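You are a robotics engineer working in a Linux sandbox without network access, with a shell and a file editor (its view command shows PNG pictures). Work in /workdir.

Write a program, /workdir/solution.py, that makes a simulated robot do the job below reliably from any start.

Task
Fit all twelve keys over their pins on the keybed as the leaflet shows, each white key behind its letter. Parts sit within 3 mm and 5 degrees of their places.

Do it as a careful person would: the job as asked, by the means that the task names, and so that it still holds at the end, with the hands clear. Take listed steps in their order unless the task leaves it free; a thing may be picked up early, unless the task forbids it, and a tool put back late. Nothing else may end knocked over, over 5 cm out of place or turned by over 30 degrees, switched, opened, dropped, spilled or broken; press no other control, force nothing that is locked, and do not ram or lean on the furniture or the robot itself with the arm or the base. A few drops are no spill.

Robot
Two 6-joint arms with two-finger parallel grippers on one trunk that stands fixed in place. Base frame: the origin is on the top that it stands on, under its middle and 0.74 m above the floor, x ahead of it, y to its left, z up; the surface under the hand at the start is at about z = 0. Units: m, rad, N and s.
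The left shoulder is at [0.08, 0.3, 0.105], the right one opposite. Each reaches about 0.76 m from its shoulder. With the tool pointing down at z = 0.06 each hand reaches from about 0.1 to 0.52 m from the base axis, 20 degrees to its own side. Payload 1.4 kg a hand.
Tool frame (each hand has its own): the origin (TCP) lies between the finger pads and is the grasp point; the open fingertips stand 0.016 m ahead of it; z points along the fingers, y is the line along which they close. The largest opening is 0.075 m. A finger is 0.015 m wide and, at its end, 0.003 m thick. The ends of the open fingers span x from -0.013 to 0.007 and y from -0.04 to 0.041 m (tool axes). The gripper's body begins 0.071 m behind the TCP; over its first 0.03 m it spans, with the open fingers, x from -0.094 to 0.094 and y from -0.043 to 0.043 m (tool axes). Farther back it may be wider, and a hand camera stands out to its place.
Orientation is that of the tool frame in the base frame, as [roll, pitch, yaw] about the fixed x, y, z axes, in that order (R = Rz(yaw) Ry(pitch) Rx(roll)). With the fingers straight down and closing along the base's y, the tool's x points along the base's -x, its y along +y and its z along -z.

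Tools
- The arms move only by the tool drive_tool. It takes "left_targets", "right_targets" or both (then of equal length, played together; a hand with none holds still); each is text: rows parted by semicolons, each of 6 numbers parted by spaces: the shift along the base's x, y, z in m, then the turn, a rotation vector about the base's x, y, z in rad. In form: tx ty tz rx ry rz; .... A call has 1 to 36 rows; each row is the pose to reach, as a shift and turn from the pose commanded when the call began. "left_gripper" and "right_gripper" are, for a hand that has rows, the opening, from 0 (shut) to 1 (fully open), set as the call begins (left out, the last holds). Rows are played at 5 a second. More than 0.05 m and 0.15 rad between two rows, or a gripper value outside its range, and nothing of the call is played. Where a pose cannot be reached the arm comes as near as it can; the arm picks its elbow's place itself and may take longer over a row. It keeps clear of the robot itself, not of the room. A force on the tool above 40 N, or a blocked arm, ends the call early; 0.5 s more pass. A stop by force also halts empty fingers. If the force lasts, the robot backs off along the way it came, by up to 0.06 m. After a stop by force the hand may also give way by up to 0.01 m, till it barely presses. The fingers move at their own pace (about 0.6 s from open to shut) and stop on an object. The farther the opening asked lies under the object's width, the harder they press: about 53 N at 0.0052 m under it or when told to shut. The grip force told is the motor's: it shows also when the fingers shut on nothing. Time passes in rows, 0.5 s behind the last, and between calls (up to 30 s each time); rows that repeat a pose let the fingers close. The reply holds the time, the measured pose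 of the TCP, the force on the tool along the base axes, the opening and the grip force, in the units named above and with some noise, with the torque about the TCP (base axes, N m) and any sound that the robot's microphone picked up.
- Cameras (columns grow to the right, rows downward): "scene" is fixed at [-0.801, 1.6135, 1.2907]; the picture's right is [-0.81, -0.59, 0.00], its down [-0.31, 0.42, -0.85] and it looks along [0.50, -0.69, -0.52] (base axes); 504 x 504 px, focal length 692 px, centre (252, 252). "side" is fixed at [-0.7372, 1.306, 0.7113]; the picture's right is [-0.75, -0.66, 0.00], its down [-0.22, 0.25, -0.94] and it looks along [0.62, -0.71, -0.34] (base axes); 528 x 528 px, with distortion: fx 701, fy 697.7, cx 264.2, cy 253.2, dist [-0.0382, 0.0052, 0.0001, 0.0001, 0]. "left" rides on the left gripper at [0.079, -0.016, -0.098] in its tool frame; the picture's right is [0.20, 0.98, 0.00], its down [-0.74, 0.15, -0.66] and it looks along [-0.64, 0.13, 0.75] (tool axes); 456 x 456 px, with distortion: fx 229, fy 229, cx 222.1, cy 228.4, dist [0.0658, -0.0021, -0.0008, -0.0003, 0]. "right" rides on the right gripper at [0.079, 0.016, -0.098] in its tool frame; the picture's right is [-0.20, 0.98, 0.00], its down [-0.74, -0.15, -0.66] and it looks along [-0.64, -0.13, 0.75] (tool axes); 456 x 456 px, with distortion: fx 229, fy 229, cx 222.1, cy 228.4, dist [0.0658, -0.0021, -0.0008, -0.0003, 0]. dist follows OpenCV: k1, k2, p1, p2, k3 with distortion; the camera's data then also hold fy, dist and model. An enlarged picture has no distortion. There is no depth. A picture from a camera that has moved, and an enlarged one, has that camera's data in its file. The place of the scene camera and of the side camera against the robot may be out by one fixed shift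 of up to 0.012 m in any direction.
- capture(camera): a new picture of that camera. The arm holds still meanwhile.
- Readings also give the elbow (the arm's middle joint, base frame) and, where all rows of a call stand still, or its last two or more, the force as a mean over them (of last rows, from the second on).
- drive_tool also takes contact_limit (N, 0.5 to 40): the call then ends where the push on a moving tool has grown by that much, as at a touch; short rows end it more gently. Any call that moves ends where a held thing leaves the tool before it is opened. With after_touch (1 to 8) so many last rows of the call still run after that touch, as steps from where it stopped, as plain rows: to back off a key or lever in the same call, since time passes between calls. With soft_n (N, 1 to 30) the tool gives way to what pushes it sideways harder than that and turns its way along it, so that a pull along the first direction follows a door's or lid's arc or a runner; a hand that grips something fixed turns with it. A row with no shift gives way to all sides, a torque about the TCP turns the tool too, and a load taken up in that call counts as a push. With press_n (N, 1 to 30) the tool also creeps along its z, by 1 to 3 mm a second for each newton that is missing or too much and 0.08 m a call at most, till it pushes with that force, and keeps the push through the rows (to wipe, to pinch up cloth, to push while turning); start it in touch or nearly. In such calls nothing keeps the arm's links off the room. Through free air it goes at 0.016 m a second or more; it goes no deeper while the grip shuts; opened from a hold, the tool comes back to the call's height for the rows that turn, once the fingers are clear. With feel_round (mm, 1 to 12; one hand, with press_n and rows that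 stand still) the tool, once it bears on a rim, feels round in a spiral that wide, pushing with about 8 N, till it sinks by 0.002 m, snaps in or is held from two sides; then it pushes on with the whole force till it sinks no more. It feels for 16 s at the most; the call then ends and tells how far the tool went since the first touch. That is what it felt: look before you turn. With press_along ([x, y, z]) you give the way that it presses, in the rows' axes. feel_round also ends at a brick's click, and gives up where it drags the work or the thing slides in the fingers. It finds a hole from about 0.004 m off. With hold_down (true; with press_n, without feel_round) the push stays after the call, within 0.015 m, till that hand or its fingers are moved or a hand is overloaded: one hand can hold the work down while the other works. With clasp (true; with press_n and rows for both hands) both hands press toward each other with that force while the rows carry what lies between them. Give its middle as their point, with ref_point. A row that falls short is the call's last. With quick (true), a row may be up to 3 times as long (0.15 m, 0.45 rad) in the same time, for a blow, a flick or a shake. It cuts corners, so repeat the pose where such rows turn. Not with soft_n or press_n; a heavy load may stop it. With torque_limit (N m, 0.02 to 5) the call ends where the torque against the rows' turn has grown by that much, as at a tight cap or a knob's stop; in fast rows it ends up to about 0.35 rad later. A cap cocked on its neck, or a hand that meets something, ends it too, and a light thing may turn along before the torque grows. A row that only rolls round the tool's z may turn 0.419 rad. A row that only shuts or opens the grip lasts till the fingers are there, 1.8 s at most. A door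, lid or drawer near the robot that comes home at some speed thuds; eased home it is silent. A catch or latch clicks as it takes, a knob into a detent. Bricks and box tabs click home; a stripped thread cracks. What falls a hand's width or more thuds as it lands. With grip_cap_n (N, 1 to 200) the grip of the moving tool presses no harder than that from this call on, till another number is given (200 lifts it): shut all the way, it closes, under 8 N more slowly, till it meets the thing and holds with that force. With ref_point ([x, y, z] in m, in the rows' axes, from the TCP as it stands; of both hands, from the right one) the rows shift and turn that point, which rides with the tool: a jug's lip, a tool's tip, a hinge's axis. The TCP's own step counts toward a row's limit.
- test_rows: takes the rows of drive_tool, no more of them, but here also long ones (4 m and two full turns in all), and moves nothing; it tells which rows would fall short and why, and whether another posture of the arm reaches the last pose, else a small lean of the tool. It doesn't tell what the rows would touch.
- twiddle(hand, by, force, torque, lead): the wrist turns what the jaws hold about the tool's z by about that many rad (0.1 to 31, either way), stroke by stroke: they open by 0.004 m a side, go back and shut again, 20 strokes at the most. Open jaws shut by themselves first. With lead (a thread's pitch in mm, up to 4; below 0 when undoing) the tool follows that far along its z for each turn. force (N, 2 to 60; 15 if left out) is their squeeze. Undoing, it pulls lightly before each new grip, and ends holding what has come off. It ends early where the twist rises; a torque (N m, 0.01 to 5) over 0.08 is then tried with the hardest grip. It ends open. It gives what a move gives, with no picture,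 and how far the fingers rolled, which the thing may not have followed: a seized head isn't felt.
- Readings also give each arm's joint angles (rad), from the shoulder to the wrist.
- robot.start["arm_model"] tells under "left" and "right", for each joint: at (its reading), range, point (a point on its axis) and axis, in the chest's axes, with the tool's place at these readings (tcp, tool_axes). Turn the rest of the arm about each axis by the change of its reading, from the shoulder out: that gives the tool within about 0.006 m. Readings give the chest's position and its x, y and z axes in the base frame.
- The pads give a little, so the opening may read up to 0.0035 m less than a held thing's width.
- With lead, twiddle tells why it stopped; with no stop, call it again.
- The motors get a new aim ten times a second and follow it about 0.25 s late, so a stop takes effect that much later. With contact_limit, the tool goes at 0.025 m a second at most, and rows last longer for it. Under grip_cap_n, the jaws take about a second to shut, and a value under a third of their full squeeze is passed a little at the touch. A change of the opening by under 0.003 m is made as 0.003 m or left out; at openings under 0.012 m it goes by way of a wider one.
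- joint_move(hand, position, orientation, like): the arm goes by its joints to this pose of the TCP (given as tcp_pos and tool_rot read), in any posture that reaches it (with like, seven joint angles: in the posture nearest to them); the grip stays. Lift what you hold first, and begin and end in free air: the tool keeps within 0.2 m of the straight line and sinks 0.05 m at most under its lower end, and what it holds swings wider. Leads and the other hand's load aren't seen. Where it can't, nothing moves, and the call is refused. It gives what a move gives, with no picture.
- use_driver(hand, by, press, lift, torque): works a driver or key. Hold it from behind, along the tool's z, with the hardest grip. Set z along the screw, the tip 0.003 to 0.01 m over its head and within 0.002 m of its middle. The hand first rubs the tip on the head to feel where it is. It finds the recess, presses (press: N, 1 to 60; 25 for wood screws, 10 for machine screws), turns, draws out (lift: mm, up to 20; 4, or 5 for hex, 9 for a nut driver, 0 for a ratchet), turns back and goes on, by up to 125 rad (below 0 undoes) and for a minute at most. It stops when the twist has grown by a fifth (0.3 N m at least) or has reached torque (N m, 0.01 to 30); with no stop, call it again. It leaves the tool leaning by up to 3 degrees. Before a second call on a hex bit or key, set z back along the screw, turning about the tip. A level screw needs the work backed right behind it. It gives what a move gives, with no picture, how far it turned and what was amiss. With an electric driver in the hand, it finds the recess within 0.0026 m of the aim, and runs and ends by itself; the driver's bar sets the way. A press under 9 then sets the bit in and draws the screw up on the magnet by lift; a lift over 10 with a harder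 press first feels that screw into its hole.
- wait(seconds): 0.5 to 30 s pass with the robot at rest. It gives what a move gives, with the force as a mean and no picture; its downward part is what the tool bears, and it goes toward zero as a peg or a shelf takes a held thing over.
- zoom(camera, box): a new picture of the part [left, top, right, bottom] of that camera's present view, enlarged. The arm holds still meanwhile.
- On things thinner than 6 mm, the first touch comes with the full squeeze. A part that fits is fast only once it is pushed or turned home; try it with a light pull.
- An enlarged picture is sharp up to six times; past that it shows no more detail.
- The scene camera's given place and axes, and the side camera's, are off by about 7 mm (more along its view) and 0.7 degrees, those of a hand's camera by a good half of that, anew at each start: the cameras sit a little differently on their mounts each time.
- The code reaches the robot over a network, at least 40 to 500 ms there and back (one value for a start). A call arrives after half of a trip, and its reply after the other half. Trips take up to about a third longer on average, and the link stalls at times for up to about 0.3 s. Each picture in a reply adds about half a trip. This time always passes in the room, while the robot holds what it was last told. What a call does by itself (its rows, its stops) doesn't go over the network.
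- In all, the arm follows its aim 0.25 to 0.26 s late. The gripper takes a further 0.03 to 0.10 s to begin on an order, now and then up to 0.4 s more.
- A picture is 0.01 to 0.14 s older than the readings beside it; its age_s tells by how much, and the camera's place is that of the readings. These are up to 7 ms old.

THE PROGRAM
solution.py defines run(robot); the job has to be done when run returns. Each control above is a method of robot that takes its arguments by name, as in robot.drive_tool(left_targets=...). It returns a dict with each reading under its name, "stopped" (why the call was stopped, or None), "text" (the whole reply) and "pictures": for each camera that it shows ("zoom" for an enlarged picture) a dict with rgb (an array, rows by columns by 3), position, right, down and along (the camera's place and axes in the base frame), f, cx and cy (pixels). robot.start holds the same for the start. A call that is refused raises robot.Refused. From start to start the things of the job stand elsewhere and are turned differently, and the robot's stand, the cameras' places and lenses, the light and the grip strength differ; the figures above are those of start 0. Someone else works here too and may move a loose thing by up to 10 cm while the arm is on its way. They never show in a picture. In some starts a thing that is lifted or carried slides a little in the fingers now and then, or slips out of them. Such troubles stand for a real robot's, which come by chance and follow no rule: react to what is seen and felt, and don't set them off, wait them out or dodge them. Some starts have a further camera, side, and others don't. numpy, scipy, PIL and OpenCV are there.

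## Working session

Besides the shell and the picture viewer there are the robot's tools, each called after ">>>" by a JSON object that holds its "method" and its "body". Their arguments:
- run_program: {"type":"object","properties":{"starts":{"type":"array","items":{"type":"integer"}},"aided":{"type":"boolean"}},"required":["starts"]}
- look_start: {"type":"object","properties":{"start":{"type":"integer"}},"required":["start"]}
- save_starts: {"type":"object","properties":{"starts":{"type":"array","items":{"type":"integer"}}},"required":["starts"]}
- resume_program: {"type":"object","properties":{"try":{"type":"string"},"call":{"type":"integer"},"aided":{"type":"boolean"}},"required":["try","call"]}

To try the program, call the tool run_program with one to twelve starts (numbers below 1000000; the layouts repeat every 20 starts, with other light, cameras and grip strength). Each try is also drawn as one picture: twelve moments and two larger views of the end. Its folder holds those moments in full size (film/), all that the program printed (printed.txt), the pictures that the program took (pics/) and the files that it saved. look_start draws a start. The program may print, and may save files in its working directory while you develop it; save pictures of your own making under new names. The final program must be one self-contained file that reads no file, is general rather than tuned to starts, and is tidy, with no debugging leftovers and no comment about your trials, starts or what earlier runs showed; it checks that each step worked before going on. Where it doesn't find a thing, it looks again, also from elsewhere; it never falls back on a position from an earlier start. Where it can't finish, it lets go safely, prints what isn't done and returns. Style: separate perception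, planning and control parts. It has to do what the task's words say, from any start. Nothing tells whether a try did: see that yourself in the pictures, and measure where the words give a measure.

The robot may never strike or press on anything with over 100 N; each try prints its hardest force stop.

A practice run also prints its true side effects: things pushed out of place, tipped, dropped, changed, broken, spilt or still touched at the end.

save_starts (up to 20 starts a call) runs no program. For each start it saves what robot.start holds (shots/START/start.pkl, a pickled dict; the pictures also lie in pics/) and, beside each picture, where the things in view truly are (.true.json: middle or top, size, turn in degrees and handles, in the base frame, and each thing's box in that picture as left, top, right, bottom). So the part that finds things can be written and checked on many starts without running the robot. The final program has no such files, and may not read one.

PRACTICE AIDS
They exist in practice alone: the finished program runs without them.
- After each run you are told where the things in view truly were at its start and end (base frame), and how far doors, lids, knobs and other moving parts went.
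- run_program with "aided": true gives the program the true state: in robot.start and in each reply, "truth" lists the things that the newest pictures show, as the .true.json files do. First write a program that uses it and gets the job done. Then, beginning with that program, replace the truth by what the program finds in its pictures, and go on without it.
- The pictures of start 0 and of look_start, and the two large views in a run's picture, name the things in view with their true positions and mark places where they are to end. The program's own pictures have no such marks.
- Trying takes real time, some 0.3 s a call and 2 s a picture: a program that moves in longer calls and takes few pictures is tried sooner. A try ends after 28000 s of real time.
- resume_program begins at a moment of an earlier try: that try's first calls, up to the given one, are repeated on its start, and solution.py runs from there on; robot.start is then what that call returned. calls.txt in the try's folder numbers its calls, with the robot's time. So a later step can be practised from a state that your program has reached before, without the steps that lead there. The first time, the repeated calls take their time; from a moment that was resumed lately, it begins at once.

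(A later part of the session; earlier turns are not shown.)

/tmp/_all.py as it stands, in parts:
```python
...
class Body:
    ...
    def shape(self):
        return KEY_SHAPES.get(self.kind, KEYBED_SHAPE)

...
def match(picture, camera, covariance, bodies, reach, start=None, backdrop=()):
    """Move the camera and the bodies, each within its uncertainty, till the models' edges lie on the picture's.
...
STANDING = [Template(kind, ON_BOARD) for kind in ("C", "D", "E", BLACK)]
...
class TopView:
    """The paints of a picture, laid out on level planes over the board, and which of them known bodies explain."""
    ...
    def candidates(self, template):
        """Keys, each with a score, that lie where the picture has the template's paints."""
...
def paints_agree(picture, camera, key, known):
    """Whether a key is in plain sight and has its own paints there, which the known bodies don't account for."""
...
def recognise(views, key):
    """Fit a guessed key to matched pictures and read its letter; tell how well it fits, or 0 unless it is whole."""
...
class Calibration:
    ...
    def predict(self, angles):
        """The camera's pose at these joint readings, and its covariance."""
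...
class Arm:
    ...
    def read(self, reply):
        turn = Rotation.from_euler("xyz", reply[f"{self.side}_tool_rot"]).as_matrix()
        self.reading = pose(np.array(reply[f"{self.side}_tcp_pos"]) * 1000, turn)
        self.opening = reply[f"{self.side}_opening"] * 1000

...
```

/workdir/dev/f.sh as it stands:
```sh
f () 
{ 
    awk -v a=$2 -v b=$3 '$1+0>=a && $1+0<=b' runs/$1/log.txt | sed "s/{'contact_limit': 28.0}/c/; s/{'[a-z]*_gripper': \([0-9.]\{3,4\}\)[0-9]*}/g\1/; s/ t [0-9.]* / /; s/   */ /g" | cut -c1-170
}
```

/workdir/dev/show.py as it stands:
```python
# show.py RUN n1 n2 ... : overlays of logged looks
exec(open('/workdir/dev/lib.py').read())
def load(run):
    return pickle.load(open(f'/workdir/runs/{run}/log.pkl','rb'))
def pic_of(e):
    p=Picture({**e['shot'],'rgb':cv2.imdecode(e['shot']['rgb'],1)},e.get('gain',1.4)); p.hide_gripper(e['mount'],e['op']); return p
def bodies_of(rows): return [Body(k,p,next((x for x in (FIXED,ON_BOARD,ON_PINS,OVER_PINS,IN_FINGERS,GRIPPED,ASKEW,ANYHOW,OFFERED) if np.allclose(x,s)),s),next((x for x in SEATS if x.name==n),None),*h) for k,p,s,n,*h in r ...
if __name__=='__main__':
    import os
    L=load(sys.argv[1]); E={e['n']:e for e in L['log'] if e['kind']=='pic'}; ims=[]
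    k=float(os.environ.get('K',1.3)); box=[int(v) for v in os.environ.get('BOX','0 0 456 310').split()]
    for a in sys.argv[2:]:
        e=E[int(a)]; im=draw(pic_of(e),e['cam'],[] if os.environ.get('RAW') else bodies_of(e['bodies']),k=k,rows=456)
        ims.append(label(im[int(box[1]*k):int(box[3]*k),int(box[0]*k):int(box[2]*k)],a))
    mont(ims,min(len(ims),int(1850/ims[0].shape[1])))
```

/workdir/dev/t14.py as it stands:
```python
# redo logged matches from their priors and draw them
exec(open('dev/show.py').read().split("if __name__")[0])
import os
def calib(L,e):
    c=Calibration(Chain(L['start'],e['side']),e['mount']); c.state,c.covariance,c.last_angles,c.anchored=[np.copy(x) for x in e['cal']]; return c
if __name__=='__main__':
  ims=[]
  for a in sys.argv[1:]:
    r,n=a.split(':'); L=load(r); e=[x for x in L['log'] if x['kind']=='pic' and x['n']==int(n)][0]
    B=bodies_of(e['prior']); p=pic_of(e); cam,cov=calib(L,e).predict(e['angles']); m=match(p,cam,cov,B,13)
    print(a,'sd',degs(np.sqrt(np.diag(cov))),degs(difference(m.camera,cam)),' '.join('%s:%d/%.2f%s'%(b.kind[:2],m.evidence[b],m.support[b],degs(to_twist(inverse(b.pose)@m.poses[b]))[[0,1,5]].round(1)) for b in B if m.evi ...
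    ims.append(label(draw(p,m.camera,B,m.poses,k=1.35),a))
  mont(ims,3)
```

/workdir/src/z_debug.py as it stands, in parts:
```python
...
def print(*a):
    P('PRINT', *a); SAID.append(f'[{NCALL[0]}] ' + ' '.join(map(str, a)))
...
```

```bash
cd /workdir; export OMP_NUM_THREADS=1 OPENBLAS_NUM_THREADS=1; source dev/f.sh; f 019_start126 0 36 | grep look | cut -c1-170; f 019_start123 0 36 | grep look | cut -c1-170;  K=1.0 python dev/show.py 019_start126 $(f 019_start126 0 34 | grep look | awk '{print $1}' | tail -12)
```

```text
 3 look l 2.3s (-0.8 -6.3 1.2 1.8 -0.1 -0.2) ke:531/0.99 
 5 look l 1.3s (-1.6 0.2 -0.6 -0.1 -0.1 -0.1) ke:467/1.00 
 7 look l 1.6s (-3.4 -1.4 0.7 -0.0 -0.1 -0.0) ke:423/0.99 
 9 look l 1.3s (-0.3 -0.8 -0.1 -0.0 -0.1 0.2) ke:373/1.00 
 11 look l 4.6s (-0.0 1.6 -0.3 -0.5 -0.1 -0.2) ke:224/1.00 +A:170/0.99 +E:212/0.98 +bl:129/0.96 
 13 look l 4.5s (0.8 0.4 0.1 -0.0 0.1 0.1) ke:202/0.99 A:206/0.99 E:26/0.96 bl:107/0.94 +C:190/0.99 
 15 look l 7.2s (0.6 0.6 -0.7 0.0 -0.0 -0.0) ke:130/0.99 A:188/0.99 C:206/0.99 +G:182/0.99 +bl:132/0.99 
 17 look l 1.6s (0.6 -0.1 -0.1 -0.0 0.0 0.0) ke:50/0.98 C:32/0.94 G:205/0.99 bl:111/0.97 
 20 look r 3.0s (0.3 0.3 -0.1 -0.0 0.0 -0.0) UNANCHORED EMPTY 
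 22 look r 2.7s (-0.1 0.2 -0.3 -0.1 0.1 0.0) UNANCHORED EMPTY 
 24 look r 2.0s (15.6 -25.8 4.2 -4.1 2.9 5.2) ke:494/1.00 
 26 look r 1.7s (-0.0 -0.2 -0.5 -0.1 0.1 0.1) ke:505/0.99 
 28 look r 2.6s (-2.1 1.9 -1.3 0.1 -0.4 0.3) ke:434/0.99 
 30 look r 2.1s (1.2 0.9 0.8 0.1 -0.0 0.0) ke:366/0.96 
 32 look r 9.5s (1.3 -0.6 -1.5 0.4 -0.0 0.1) ke:265/0.99 +D:171/0.99 +B:215/0.99 +bl:103/0.99 
 34 look r 7.4s (0.6 1.1 0.5 0.2 -0.1 0.1) ke:285/0.98 D:217/0.99 B:208/0.99 +F:164/0.99 +bl:100/0.99 
 36 look r 4.5s (0.5 1.5 0.5 -0.1 -0.0 -0.1) ke:172/0.99 D:148/0.96 F:211/0.99 bl:100/0.99 
 3 look l 2.7s (1.5 2.2 -0.7 -1.1 -0.2 -0.2) ke:513/0.99 
 5 look l 1.3s (-0.6 -0.2 0.5 0.1 -0.1 0.0) ke:508/1.00 
 7 look l 1.2s (-0.6 -1.1 0.9 -0.3 0.0 -0.1) ke:431/0.99 
 9 look l 1.3s (0.1 0.3 -0.2 -0.0 -0.2 0.1) ke:369/1.00 
 11 look l 4.5s (1.5 1.4 -1.0 -0.5 -0.1 -0.2) ke:209/0.99 +E:213/0.99 +A:175/0.99 +bl:121/0.99 
 13 look l 3.0s (0.8 1.6 0.7 -0.2 0.2 0.3) ke:181/0.99 E:48/0.95 A:206/0.99 bl:108/0.92 +C:188/0.99 
 15 look l 2.9s (1.7 -0.3 0.1 0.1 0.2 0.1) ke:116/0.99 A:195/0.99 C:206/0.99 +G:192/0.99 +bl:127/0.98 
 17 look l 3.0s (0.4 0.4 0.4 0.1 0.2 -0.0) ke:43/0.98 C:25/0.93 G:213/0.99 bl:113/0.94 
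 20 look r 3.5s (1.1 3.6 -2.4 1.1 -0.2 -0.8) ke:508/0.99 
 22 look r 3.0s (0.3 -0.6 0.9 -0.0 0.2 0.2) ke:589/0.99 
 24 look r 1.9s (-1.0 0.3 1.1 -0.1 -0.3 -0.3) ke:473/1.00 
 26 look r 1.6s (1.0 -0.6 -0.2 0.2 -0.0 0.0) ke:332/0.99 
 28 look r 7.3s (0.8 -1.2 -1.2 0.3 -0.0 -0.0) ke:243/0.99 +B:217/0.99 +bl:103/0.99 
 30 look r 7.4s (-0.1 0.4 0.5 0.3 -0.0 0.1) ke:305/0.96 B:210/0.98 bl:34/0.96 +D:220/0.99 +bl:93/0.95 
 32 look r 4.6s (0.2 1.8 0.5 -0.0 0.1 0.0) ke:194/0.99 D:176/0.99 bl:111/0.97 +F:212/0.99 
 34 look r 2.3s (0.4 0.3 0.4 0.1 0.1 -0.1) ke:84/0.97 F:209/0.97 
```

View /workdir/pics/m.png

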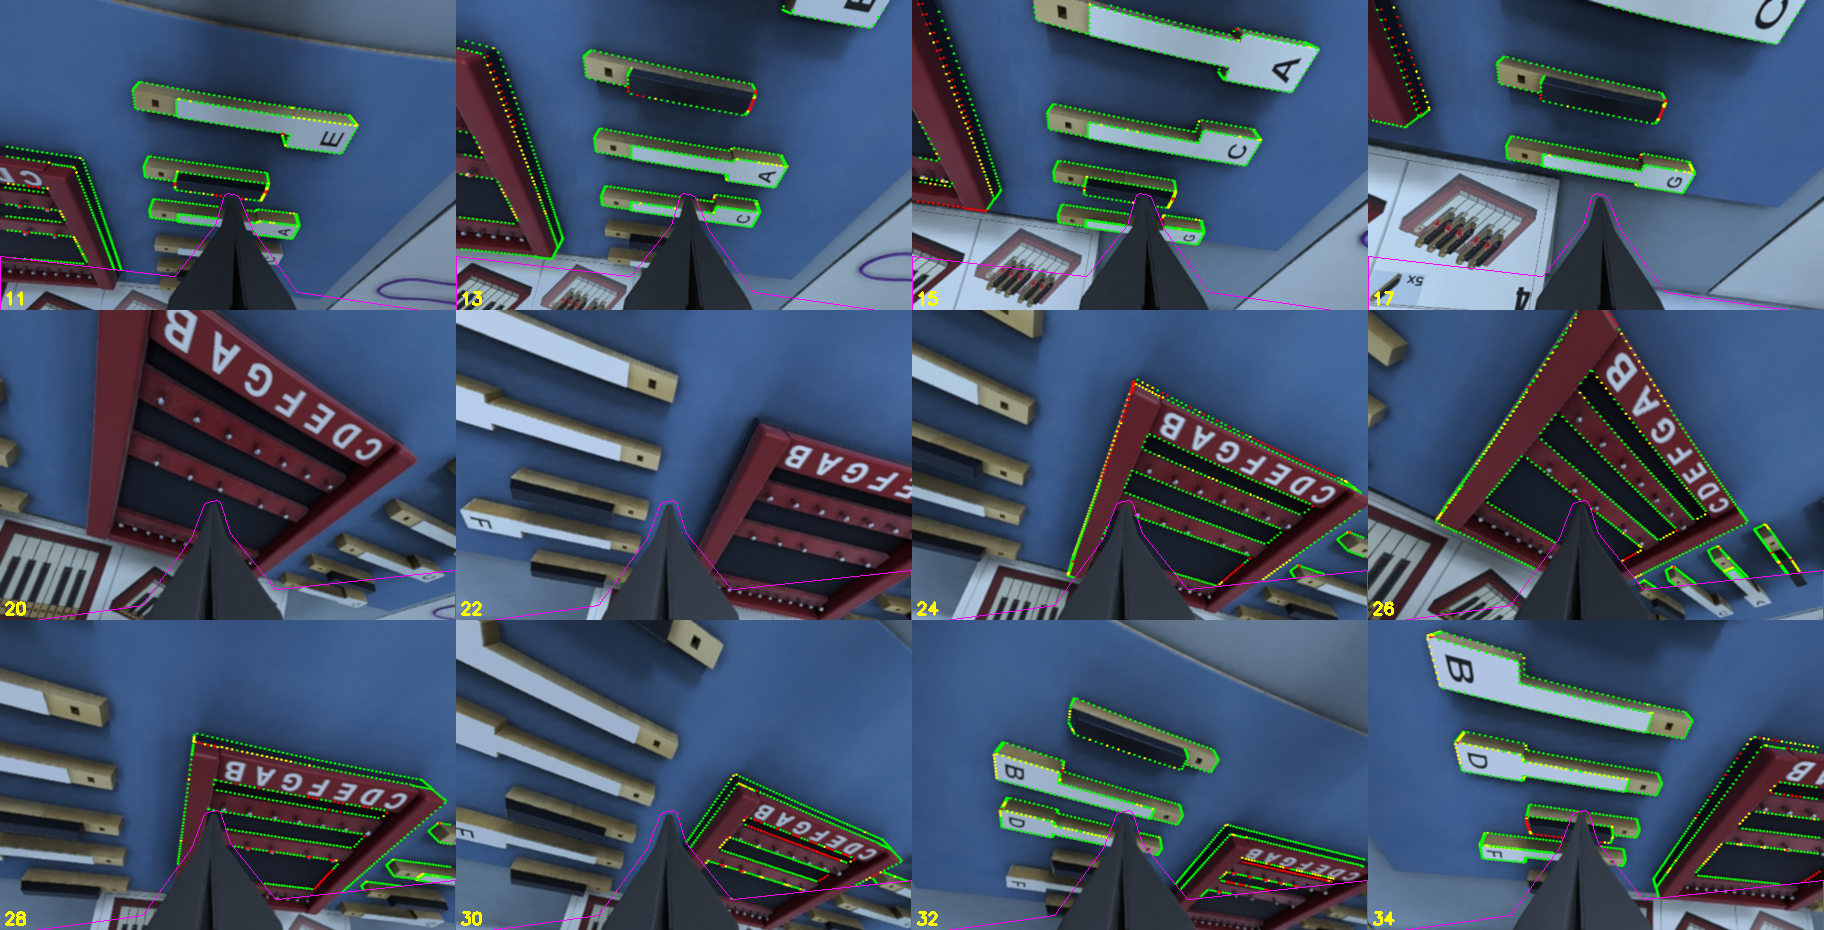

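```bash
cd /workdir; export OMP_NUM_THREADS=1 OPENBLAS_NUM_THREADS=1; K=1.6 python dev/show.py 019_start123 32 34
cat > /tmp/q.py <<'EOF'
exec(open('dev/t14.py').read().split("if __name__=='__main__':\n  ims")[0])
L=load(sys.argv[1])
for n in sys.argv[2:]:
    e=[x for x in L['log'] if x['kind']=='pic' and x['n']==int(n)][0]; B=bodies_of(e['bodies']); p=pic_of(e); cam,cov=calib(L,e).predict(e['angles']); m=match(p,cam,cov,B,3,{None:e['cam']})
    v=TopView(p,m.camera,B); print(n,'cam',m.camera[:3,3],p.gain)
    for sc,k in v.candidates(STANDING[3]):
        c0=k.centre; r=recognise([(p,m)],k); mm=match(p,m.camera,m.covariance,[k],2,backdrop=B); print(' ',round(sc,2),c0,k.centre,r,mm.support.get(k),mm.evidence.get(k),paints_agree(p,m.camera,k,B))
    cv2.imwrite('pics/p%s.png'%n,np.array([(200,100,0),(0,0,200),(255,255,255),(0,0,0),(0,200,200),(30,30,30),(255,0,255),(0,160,0)],np.uint8)[p.paints])
EOF
python /tmp/q.py 019_start123 32 34; python -c "
import cv2,numpy as np
a=cv2.imread('pics/m.png'); b=cv2.resize(np.hstack([cv2.imread('pics/p%d.png'%n)[:310] for n in (32,34)]),a.shape[1::-1],interpolation=0); cv2.imwrite('pics/m.png',np.vstack([a,b]))"
```

```text
32 cam [ 308.66 -186.    203.27] [1.2  1.42 1.61]
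  0.79 [ 490.97 -151.25   15.82] [ 505.38 -147.4    15.82] 0.0 0.925531914893617 92 False
  0.7 [ 420.13 -203.71   15.82] [ 431.42 -201.3    15.82] 0.0 0.2714285714285714 47 False
34 cam [ 376.22 -181.69  190.18] [1.25 1.48 1.69]
  0.83 [ 493.7  -151.61   15.82] [ 500.1  -149.25   15.83] 0.0 0.3017241379310345 102 False
  0.75 [504.9  -73.34  15.82] [504.31 -71.22  15.83] 0.0 0.32608695652173914 94 False
  0.75 [503.51 -95.83  15.82] [510.51 -89.5   15.83] 0.0 0.3382352941176471 101 False
```

View /workdir/pics/m.png

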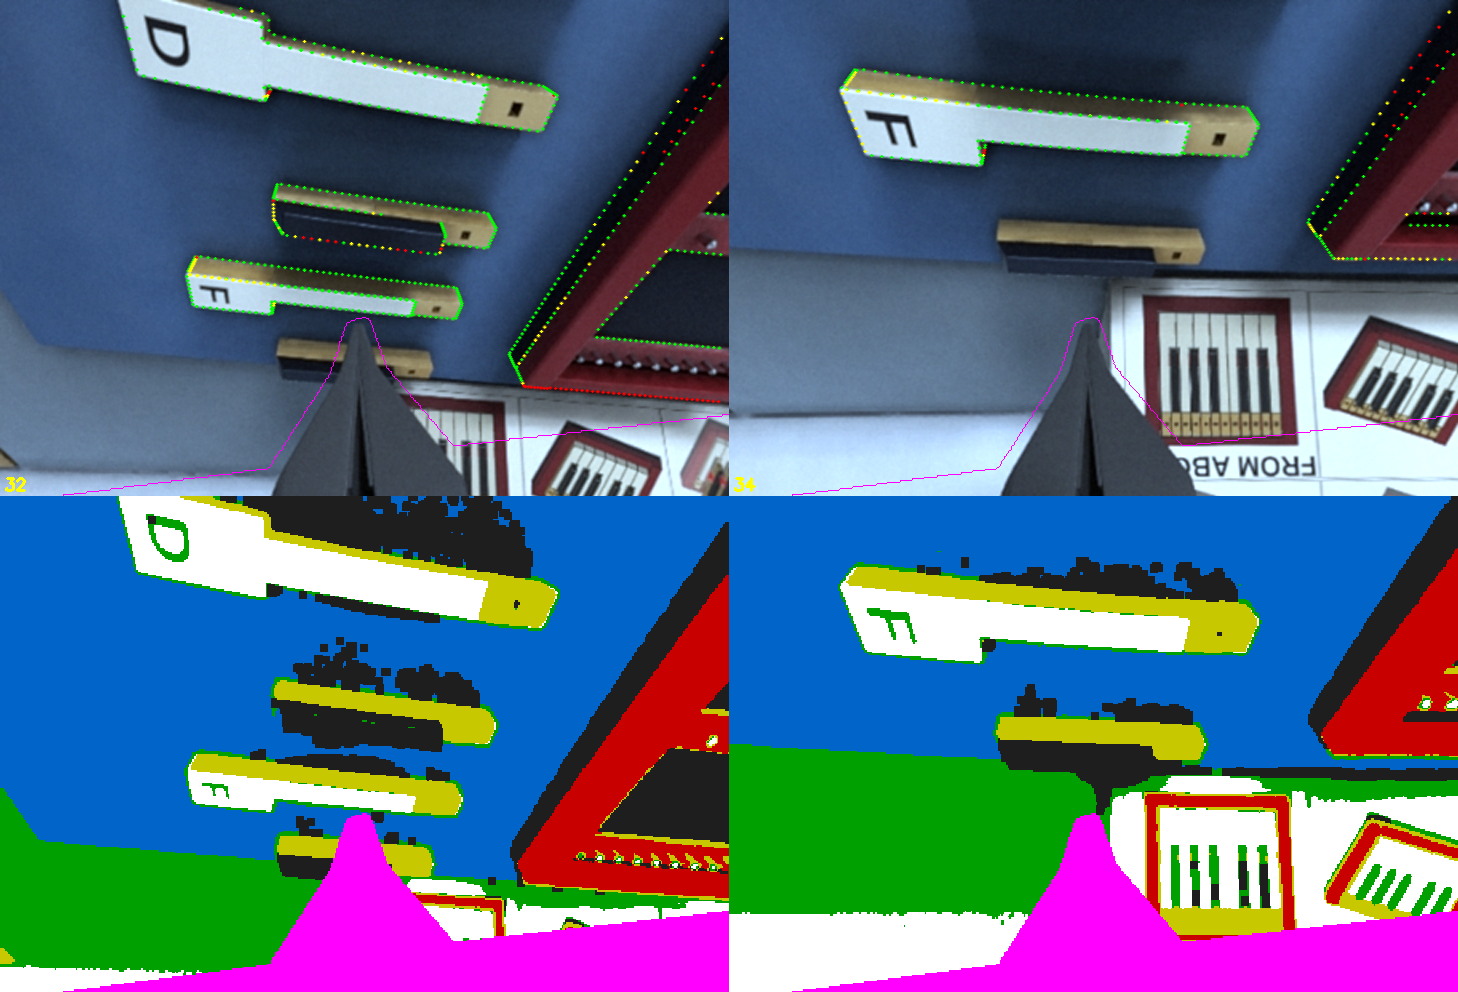

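```bash
cd /workdir; wc -l src/*.py; cat src/a_base.py
```

```text
  303 src/a_base.py
  783 src/b_see.py
  252 src/c_plan.py
  272 src/d_control.py
  208 src/e_job.py
   89 src/z_debug.py
 1907 total
"""Fit the twelve keys of a piano kit over the pins of its keybed.

The hand cameras find the keybed and the keys by matching box models to the edges in their pictures. Every
such match also corrects the arm's own idea of where it is. A key is taken from above, aligned over its pins by
sight, lowered, let go and looked at again. A key that the placing hand can't reach is first laid down for it by
the other hand.

Lengths are in mm and angles in rad. Poses are 4 x 4 matrices. The world frame has the base's axes and its z = 0
on top of the kit board. A twist is a shift followed by a rotation vector.
"""
from contextlib import suppress
from dataclasses import dataclass, field, replace
from functools import cache, cached_property
from itertools import islice, permutations, product

import cv2
import numpy as np
from scipy.linalg import block_diag
from scipy.optimize import least_squares
from scipy.spatial.transform import Rotation

# ======================================================================================================================
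# Geometry
# ======================================================================================================================

DEG = np.pi / 180


def pose(shift=(0, 0, 0), turn=(0, 0, 0)):
    """The pose with this origin and this rotation, given as a vector or a matrix."""
    turn = np.array(turn, float)
    result = np.eye(4)
    result[:3, :3] = turn if turn.ndim == 2 else cv2.Rodrigues(turn)[0]
    result[:3, 3] = shift
    return result


def nearest_rotation(axes):
    return Rotation.from_matrix(np.transpose(axes)).as_matrix()


def flat(x, y, yaw, z=0.0):
    return pose((x, y, z), (0, 0, yaw))


def inverse(frame):
    return pose(-frame[:3, :3].T @ frame[:3, 3], frame[:3, :3].T)


def apply(frame, points):
    return np.asarray(points, float) @ frame[:3, :3].T + frame[:3, 3]


def from_twist(twist):
    return pose(twist[:3], twist[3:])


def to_twist(frame):
    return np.r_[frame[:3, 3], Rotation.from_matrix(frame[:3, :3]).as_rotvec()]


def difference(goal, start):
    """The shift and the turn from one pose to another, both along the outer frame's axes."""
    return to_twist(pose(goal[:3, 3] - start[:3, 3], goal[:3, :3] @ start[:3, :3].T))


def moved(frame, step):
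    return pose(frame[:3, 3] + step[:3], from_twist(step)[:3, :3] @ frame[:3, :3])


def raised(frame, height):
    return pose((0, 0, height)) @ frame


def between(start, goal, share):
    return moved(start, share * difference(goal, start))


def rolled(face):
    """The turn about x that brings a key's top (0), left (1), bottom (2) or right (3) face up."""
    return pose(turn=(face * np.pi / 2, 0, 0))


def heading(frame):
    return np.arctan2(frame[1, 0], frame[0, 0])


def adjoint(frame):
    """The matrix that takes a twist in this frame's axes to the outer frame's."""
    turn = frame[:3, :3]
    return np.block([[turn, np.cross(frame[:3, 3], turn.T).T], [np.zeros((3, 3)), turn]])


def unit(vectors):
    return vectors / np.maximum(np.linalg.norm(vectors, axis=-1, keepdims=True), 1e-9)


def spread(shift, degrees):
    """The covariance of a twist whose parts are uncertain by so many mm and degrees."""
    return np.diag(np.r_[np.ones(3) * shift, np.ones(3) * degrees * DEG] ** 2)


def grid(low, high, spacing):
    """The middles of the cells, about this wide, that fill a box."""
    counts = [max(1, round((b - a) / spacing)) for a, b in zip(low, high)]
    axes = [a + (b - a) * (np.arange(n) + 0.5) / n for a, b, n in zip(low, high, counts)]
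    return np.stack(np.meshgrid(*axes, indexing="ij"), -1).reshape(-1, len(axes))


def enter_blocks(normals, offsets, origins, directions):
    """For each ray and each block of six faces, how far along the ray it enters; infinite where it misses."""
    normals = normals.transpose(1, 2, 0)
    rates = directions @ normals
    meets = (offsets.T[:, None] - origins @ normals) / np.where(rates == 0, 1e-9, rates)
    near, far = np.where(rates < 0, meets, -np.inf).max(0), np.where(rates < 0, np.inf, meets).min(0)
    return np.where((near < far) & (near > 0), near, np.inf)


class Chain:
    """An arm's kinematics as its readings tell them."""

    def __init__(self, start, side):
        model = start["arm_model"][side]
        self.used = [index for index, axis in enumerate(model["axis"]) if any(axis)]
        chest = pose(np.array(start["chest position"]) * 1000, nearest_rotation(start["chest axes"]))
        self.rest = np.array(model["at"])[self.used]
        self.limits = np.array(model["range"])[self.used]
        self.axes = unit(np.array(model["axis"])[self.used] @ chest[:3, :3].T)
        self.points = apply(chest, np.array(model["point"])[self.used] * 1000)
        self.rest_tool = chest @ pose(np.array(model["tcp"]) * 1000, nearest_rotation(model["tool_axes"]))
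        # The elbow is kept a little bent.
        upper_arm, forearm = unit(np.cross(np.diff(self.points[1:4], axis=0), self.axes[2]))
        self.limits[2, 0] = self.rest[2] - np.arccos(upper_arm @ forearm) + 0.2

    def forward(self, angles):
        """The tool's pose, and its shift and turn for a unit turn of each joint."""
        frame, axes, points = np.eye(4), [], []
        for axis, point, angle in zip(self.axes, self.points, angles - self.rest):
            axes.append(frame[:3, :3] @ axis)
            points.append(apply(frame, point))
            frame = frame @ pose(point, axis * angle) @ pose(-point)
        frame = frame @ self.rest_tool
        return frame, np.c_[np.cross(axes, frame[:3, 3] - np.array(points)), axes].T

    def solve(self, goal):
        """The joint angles, in the arm's usual posture, that put the tool at the goal; None if it is too far."""
        angles = self.rest.copy()
        wanted, present = goal[:2, 3] - self.points[0, :2], self.rest_tool[:2, 3] - self.points[0, :2]
        angles[0] += self.axes[0, 2] * (np.arctan2(*wanted[::-1]) - np.arctan2(*present[::-1]))
        for _ in range(20):
            frame, slopes = self.forward(angles)
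            step = np.linalg.lstsq(slopes, difference(goal, frame), rcond=None)[0]
            if np.abs(step).max() < 1e-5:
                return angles
            angles += step * min(1.0, 0.5 / np.abs(step).max())
        return None

    def margin(self, angles):
        """How far the joints are from their ends."""
        return -1.0 if angles is None else min((angles - self.limits[:, 0]).min(), (self.limits[:, 1] - angles).min())


# ======================================================================================================================
# The kit and the gripper
# ======================================================================================================================

BOARD, FELT, IVORY, SHADED_IVORY, WOOD, EBONY, UNSEEN, OTHER = range(8)
COLOURS = np.array([(65., 98, 150), (105, 44, 56), (200, 228, 252), (135, 155, 176), (130, 126, 100), (24, 30, 42)])
BOARD_THICKNESS = 12.0


class Block:
    """A painted box with rounded edges. Its top may be set in from its front, its rear and its sides."""

    def __init__(self, x, y, z, paint, radius=0.0, taper=(0, 0, 0)):
        self.paint, self.radius = paint, radius
        self.corners = np.array(list(product(x, y, z)), float).reshape(2, 2, 2, 3)
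        inset = list(product((taper[0], -taper[1]), (taper[2], -taper[2])))
        self.corners[:, :, 1, :2] += np.reshape(inset, (2, 2, 2))
        faces = np.array([self.corners.take(end, axis) for axis, end in product(range(3), range(2))])
        normals = unit(np.cross(faces[:, 0, 1] - faces[:, 0, 0], faces[:, 1, 0] - faces[:, 0, 0]))
        self.normals = normals * np.array([1, -1, -1, 1, 1, -1])[:, None]
        self.offsets = (self.normals * faces[:, 0, 0]).sum(1)

    def core(self):
        """Points that fill the block, off its faces; none if it is only a coat."""
        low, high = self.corners.min((0, 1, 2)) + 1.5, self.corners.max((0, 1, 2)) - 1.5
        return grid(low, high, 4.0) if (low < high).all() else np.empty((0, 3))

    def edges(self):
        """Points along the edges, each with its edge's direction and the normals of the two faces that meet there."""
        for axis, ends in product(range(3), product(range(2), repeat=2)):
            start, end = np.moveaxis(self.corners, axis, 2)[ends]
            normals = self.normals[2 * np.delete(range(3), axis) + ends]
            length = np.linalg.norm(end - start)
            count = round(length / np.clip(length / 8, 2.0, 4.0))
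            for index in range(count):
                yield start + (end - start) * (index + 0.5) / count, unit(end - start), normals


class Shape:
    def __init__(self, blocks):
        self.corners = np.concatenate([block.corners.reshape(8, 3) for block in blocks])
        self.bounds = self.corners.min(0), self.corners.max(0)
        self.size = self.bounds[1] - self.bounds[0]
        self.centre = np.mean(self.bounds, 0)
        self.hull = Block(*np.transpose(self.bounds), OTHER)
        self.normals, self.offsets, self.paint, self.radius = (
            np.array([getattr(block, name) for block in blocks]) for name in ("normals", "offsets", "paint", "radius"))
        self.core = np.concatenate([block.core() for block in blocks])
        edges = [(*edge, index) for index, block in enumerate(blocks) for edge in block.edges()]
        self.edge, self.tangent, self.edge_normals, self.edge_block = map(np.array, zip(*edges))

    def rest(self, face=0, front=0.0, rear=0.0):
        """The pose in which it lies along x over the origin, with this face up and its ends so high above the board."""
        turns = [pose(turn=(0, pitch * DEG, 0)) @ rolled(face) @ pose(-self.centre) for pitch in np.linspace(-6, 6, 49)]
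        lowest = min((raised(turn, -apply(turn, self.corners)[:, 2].min()) for turn in turns),
                     key=lambda frame: apply(frame, self.centre)[2])
        return pose((0, 0, (front + rear) / 2), (0, (front - rear) / self.size[0], 0)) @ lowest

    def spine(self, count):
        """Points along the shape's length, halfway up."""
        return np.linspace(self.centre * (0, 1, 1), self.centre * (2, 1, 1), count)

    def cast(self, origins, directions):
        """How far along each ray the shape is met, and at which block."""
        distance, block = np.full(len(directions), np.inf), np.zeros(len(directions), int)
        near = np.isfinite(enter_blocks(self.hull.normals[None], self.hull.offsets[None], origins, directions)[:, 0])
        entries = enter_blocks(self.normals, self.offsets, origins[near], directions[near])
        distance[near], block[near] = entries.min(1), entries.argmin(1)
        return distance, block


# A key's frame: the origin is under the middle of its front end, x points to its rear and z up.
TAIL_OFFSETS = {"C": 5.05, "D": 0.0, "E": -5.05, "F": 5.05, "G": 1.7, "A": -1.7, "B": -5.05}
BLACK = "black"
LETTER_AREA = (4.0, -9.5), (28.0, 9.5)


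def white_key(offset):
    head, tail = (-11.2, 11.2), (offset - 6.1, offset + 6.1)
    return Shape([Block((0.01, 46.7), head, (19.1, 19.6), IVORY), Block((46.7, 134.8), tail, (19.1, 19.6), IVORY),
                  Block((0, 0.9), head, (0, 19.59), SHADED_IVORY), Block((0.9, 46.7), head, (0, 19.1), WOOD),
                  Block((46.7, 134.8), tail, (0, 19.1), WOOD), Block((134.8, 165), tail, (0, 18), WOOD, 0.2)])


KEY_SHAPES = {letter: white_key(offset) for letter, offset in TAIL_OFFSETS.items()}
KEY_SHAPES[BLACK] = Shape([Block((0.05, 86), (-5.43, 5.43), (17.5, 31.65), EBONY, 0.6, taper=(5.9, 0, 0.13)),
                           Block((0, 115.9), (-5.6, 5.6), (0, 18.15), WOOD)])

# The keybed's frame: the origin is under its middle, x points away from the lettered slip and z up.
KEYBED_SHAPE = Shape([Block((-101.1, 101.1), (-104, 104), (1, 15.8), EBONY, 1.4),
                      Block((-101.1, 101.1), (84.7, 103.9), (15.8, 35.4), FELT, 2.3),
                      Block((-101.1, 101.1), (-103.9, -84.7), (15.8, 35.4), FELT, 2.3),
                      Block((-101.1, -79.1), (-84.7, 84.7), (15.8, 26.5), FELT, 0.3),
                      Block((91.6, 101.8), (-84.7, 84.7), (15.8, 34), FELT, 2.3),
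                      Block((-64, -46.2), (-84.7, 84.7), (15.8, 21.85), FELT, 0.4),
                      Block((-20.9, -3.1), (-84.7, 84.7), (15.8, 21.85), FELT, 0.4),
                      Block((64.6, 82.4), (-84.7, 84.7), (15.8, 21.85), FELT, 0.4)])
# Where along a key it can be gripped; the usual place comes first and the one farthest to the rear last.
STATIONS = {kind: (45, 25, 62, 104) if kind == BLACK else (66, 88, 110, 18, 140) for kind in KEY_SHAPES}
PIN_LENGTH = 10.7
HOLES = {kind: np.array([(21.6, 0, 0), (150, offset, 0)]) for kind, offset in TAIL_OFFSETS.items()}
HOLES[BLACK] = np.array([(15.6, 0, 0), (101, 0, 0)])


def hole_errors(kind, frame, place):
    """From a key's two holes to where they are when it lies at the place, in the place's axes."""
    return HOLES[kind] - apply(inverse(place) @ frame, HOLES[kind])


def height_over(kind, frame, place):
    return -hole_errors(kind, frame, place)[:, 2].min()


def is_over_pins(kind, frame, place):
    """Whether both pins of a place are in the holes of a key at this pose."""
    return (np.abs(hole_errors(kind, frame, place)) < (2, 2, PIN_LENGTH - 2)).all()


@dataclass(eq=False)
class Seat:
    name: str
    kind: str
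    pose: np.ndarray


# In the leaflet's order: the white keys from C to B, then the black ones.
SEATS = [Seat(letter, letter, pose((-76.5, (3 - place) * 23.5, 22))) for place, letter in enumerate("CDEFGAB")]
SEATS += [Seat(letter + " sharp", BLACK, pose((-27.5, side, 22)))
          for letter, side in zip("CDFGA", (61.2, 32.8, -8.4, -35.25, -62.1))]

# The outline of the finger on the tool's +y side when shut, from its knuckle round the tip to its far edge.
FINGER = np.array([(5.6, 22.9, -47.9), (5.55, 7.7, -11.6), (5.4, 2.8, 16.1), (5.6, 0.1, 16.1), (-5.85, -0.1, 15.0),
                   (-53.3, 1.75, -31.7)])
FINGERTIP = 16.0
PALM = np.array(list(product((-94, -47, 0, 47, 94), (-43, 0, 43), (-68,))))
FULL_OPENING = 75.0
POINTING_DOWN = pose(turn=np.diag([-1.0, 1.0, -1.0]))
```

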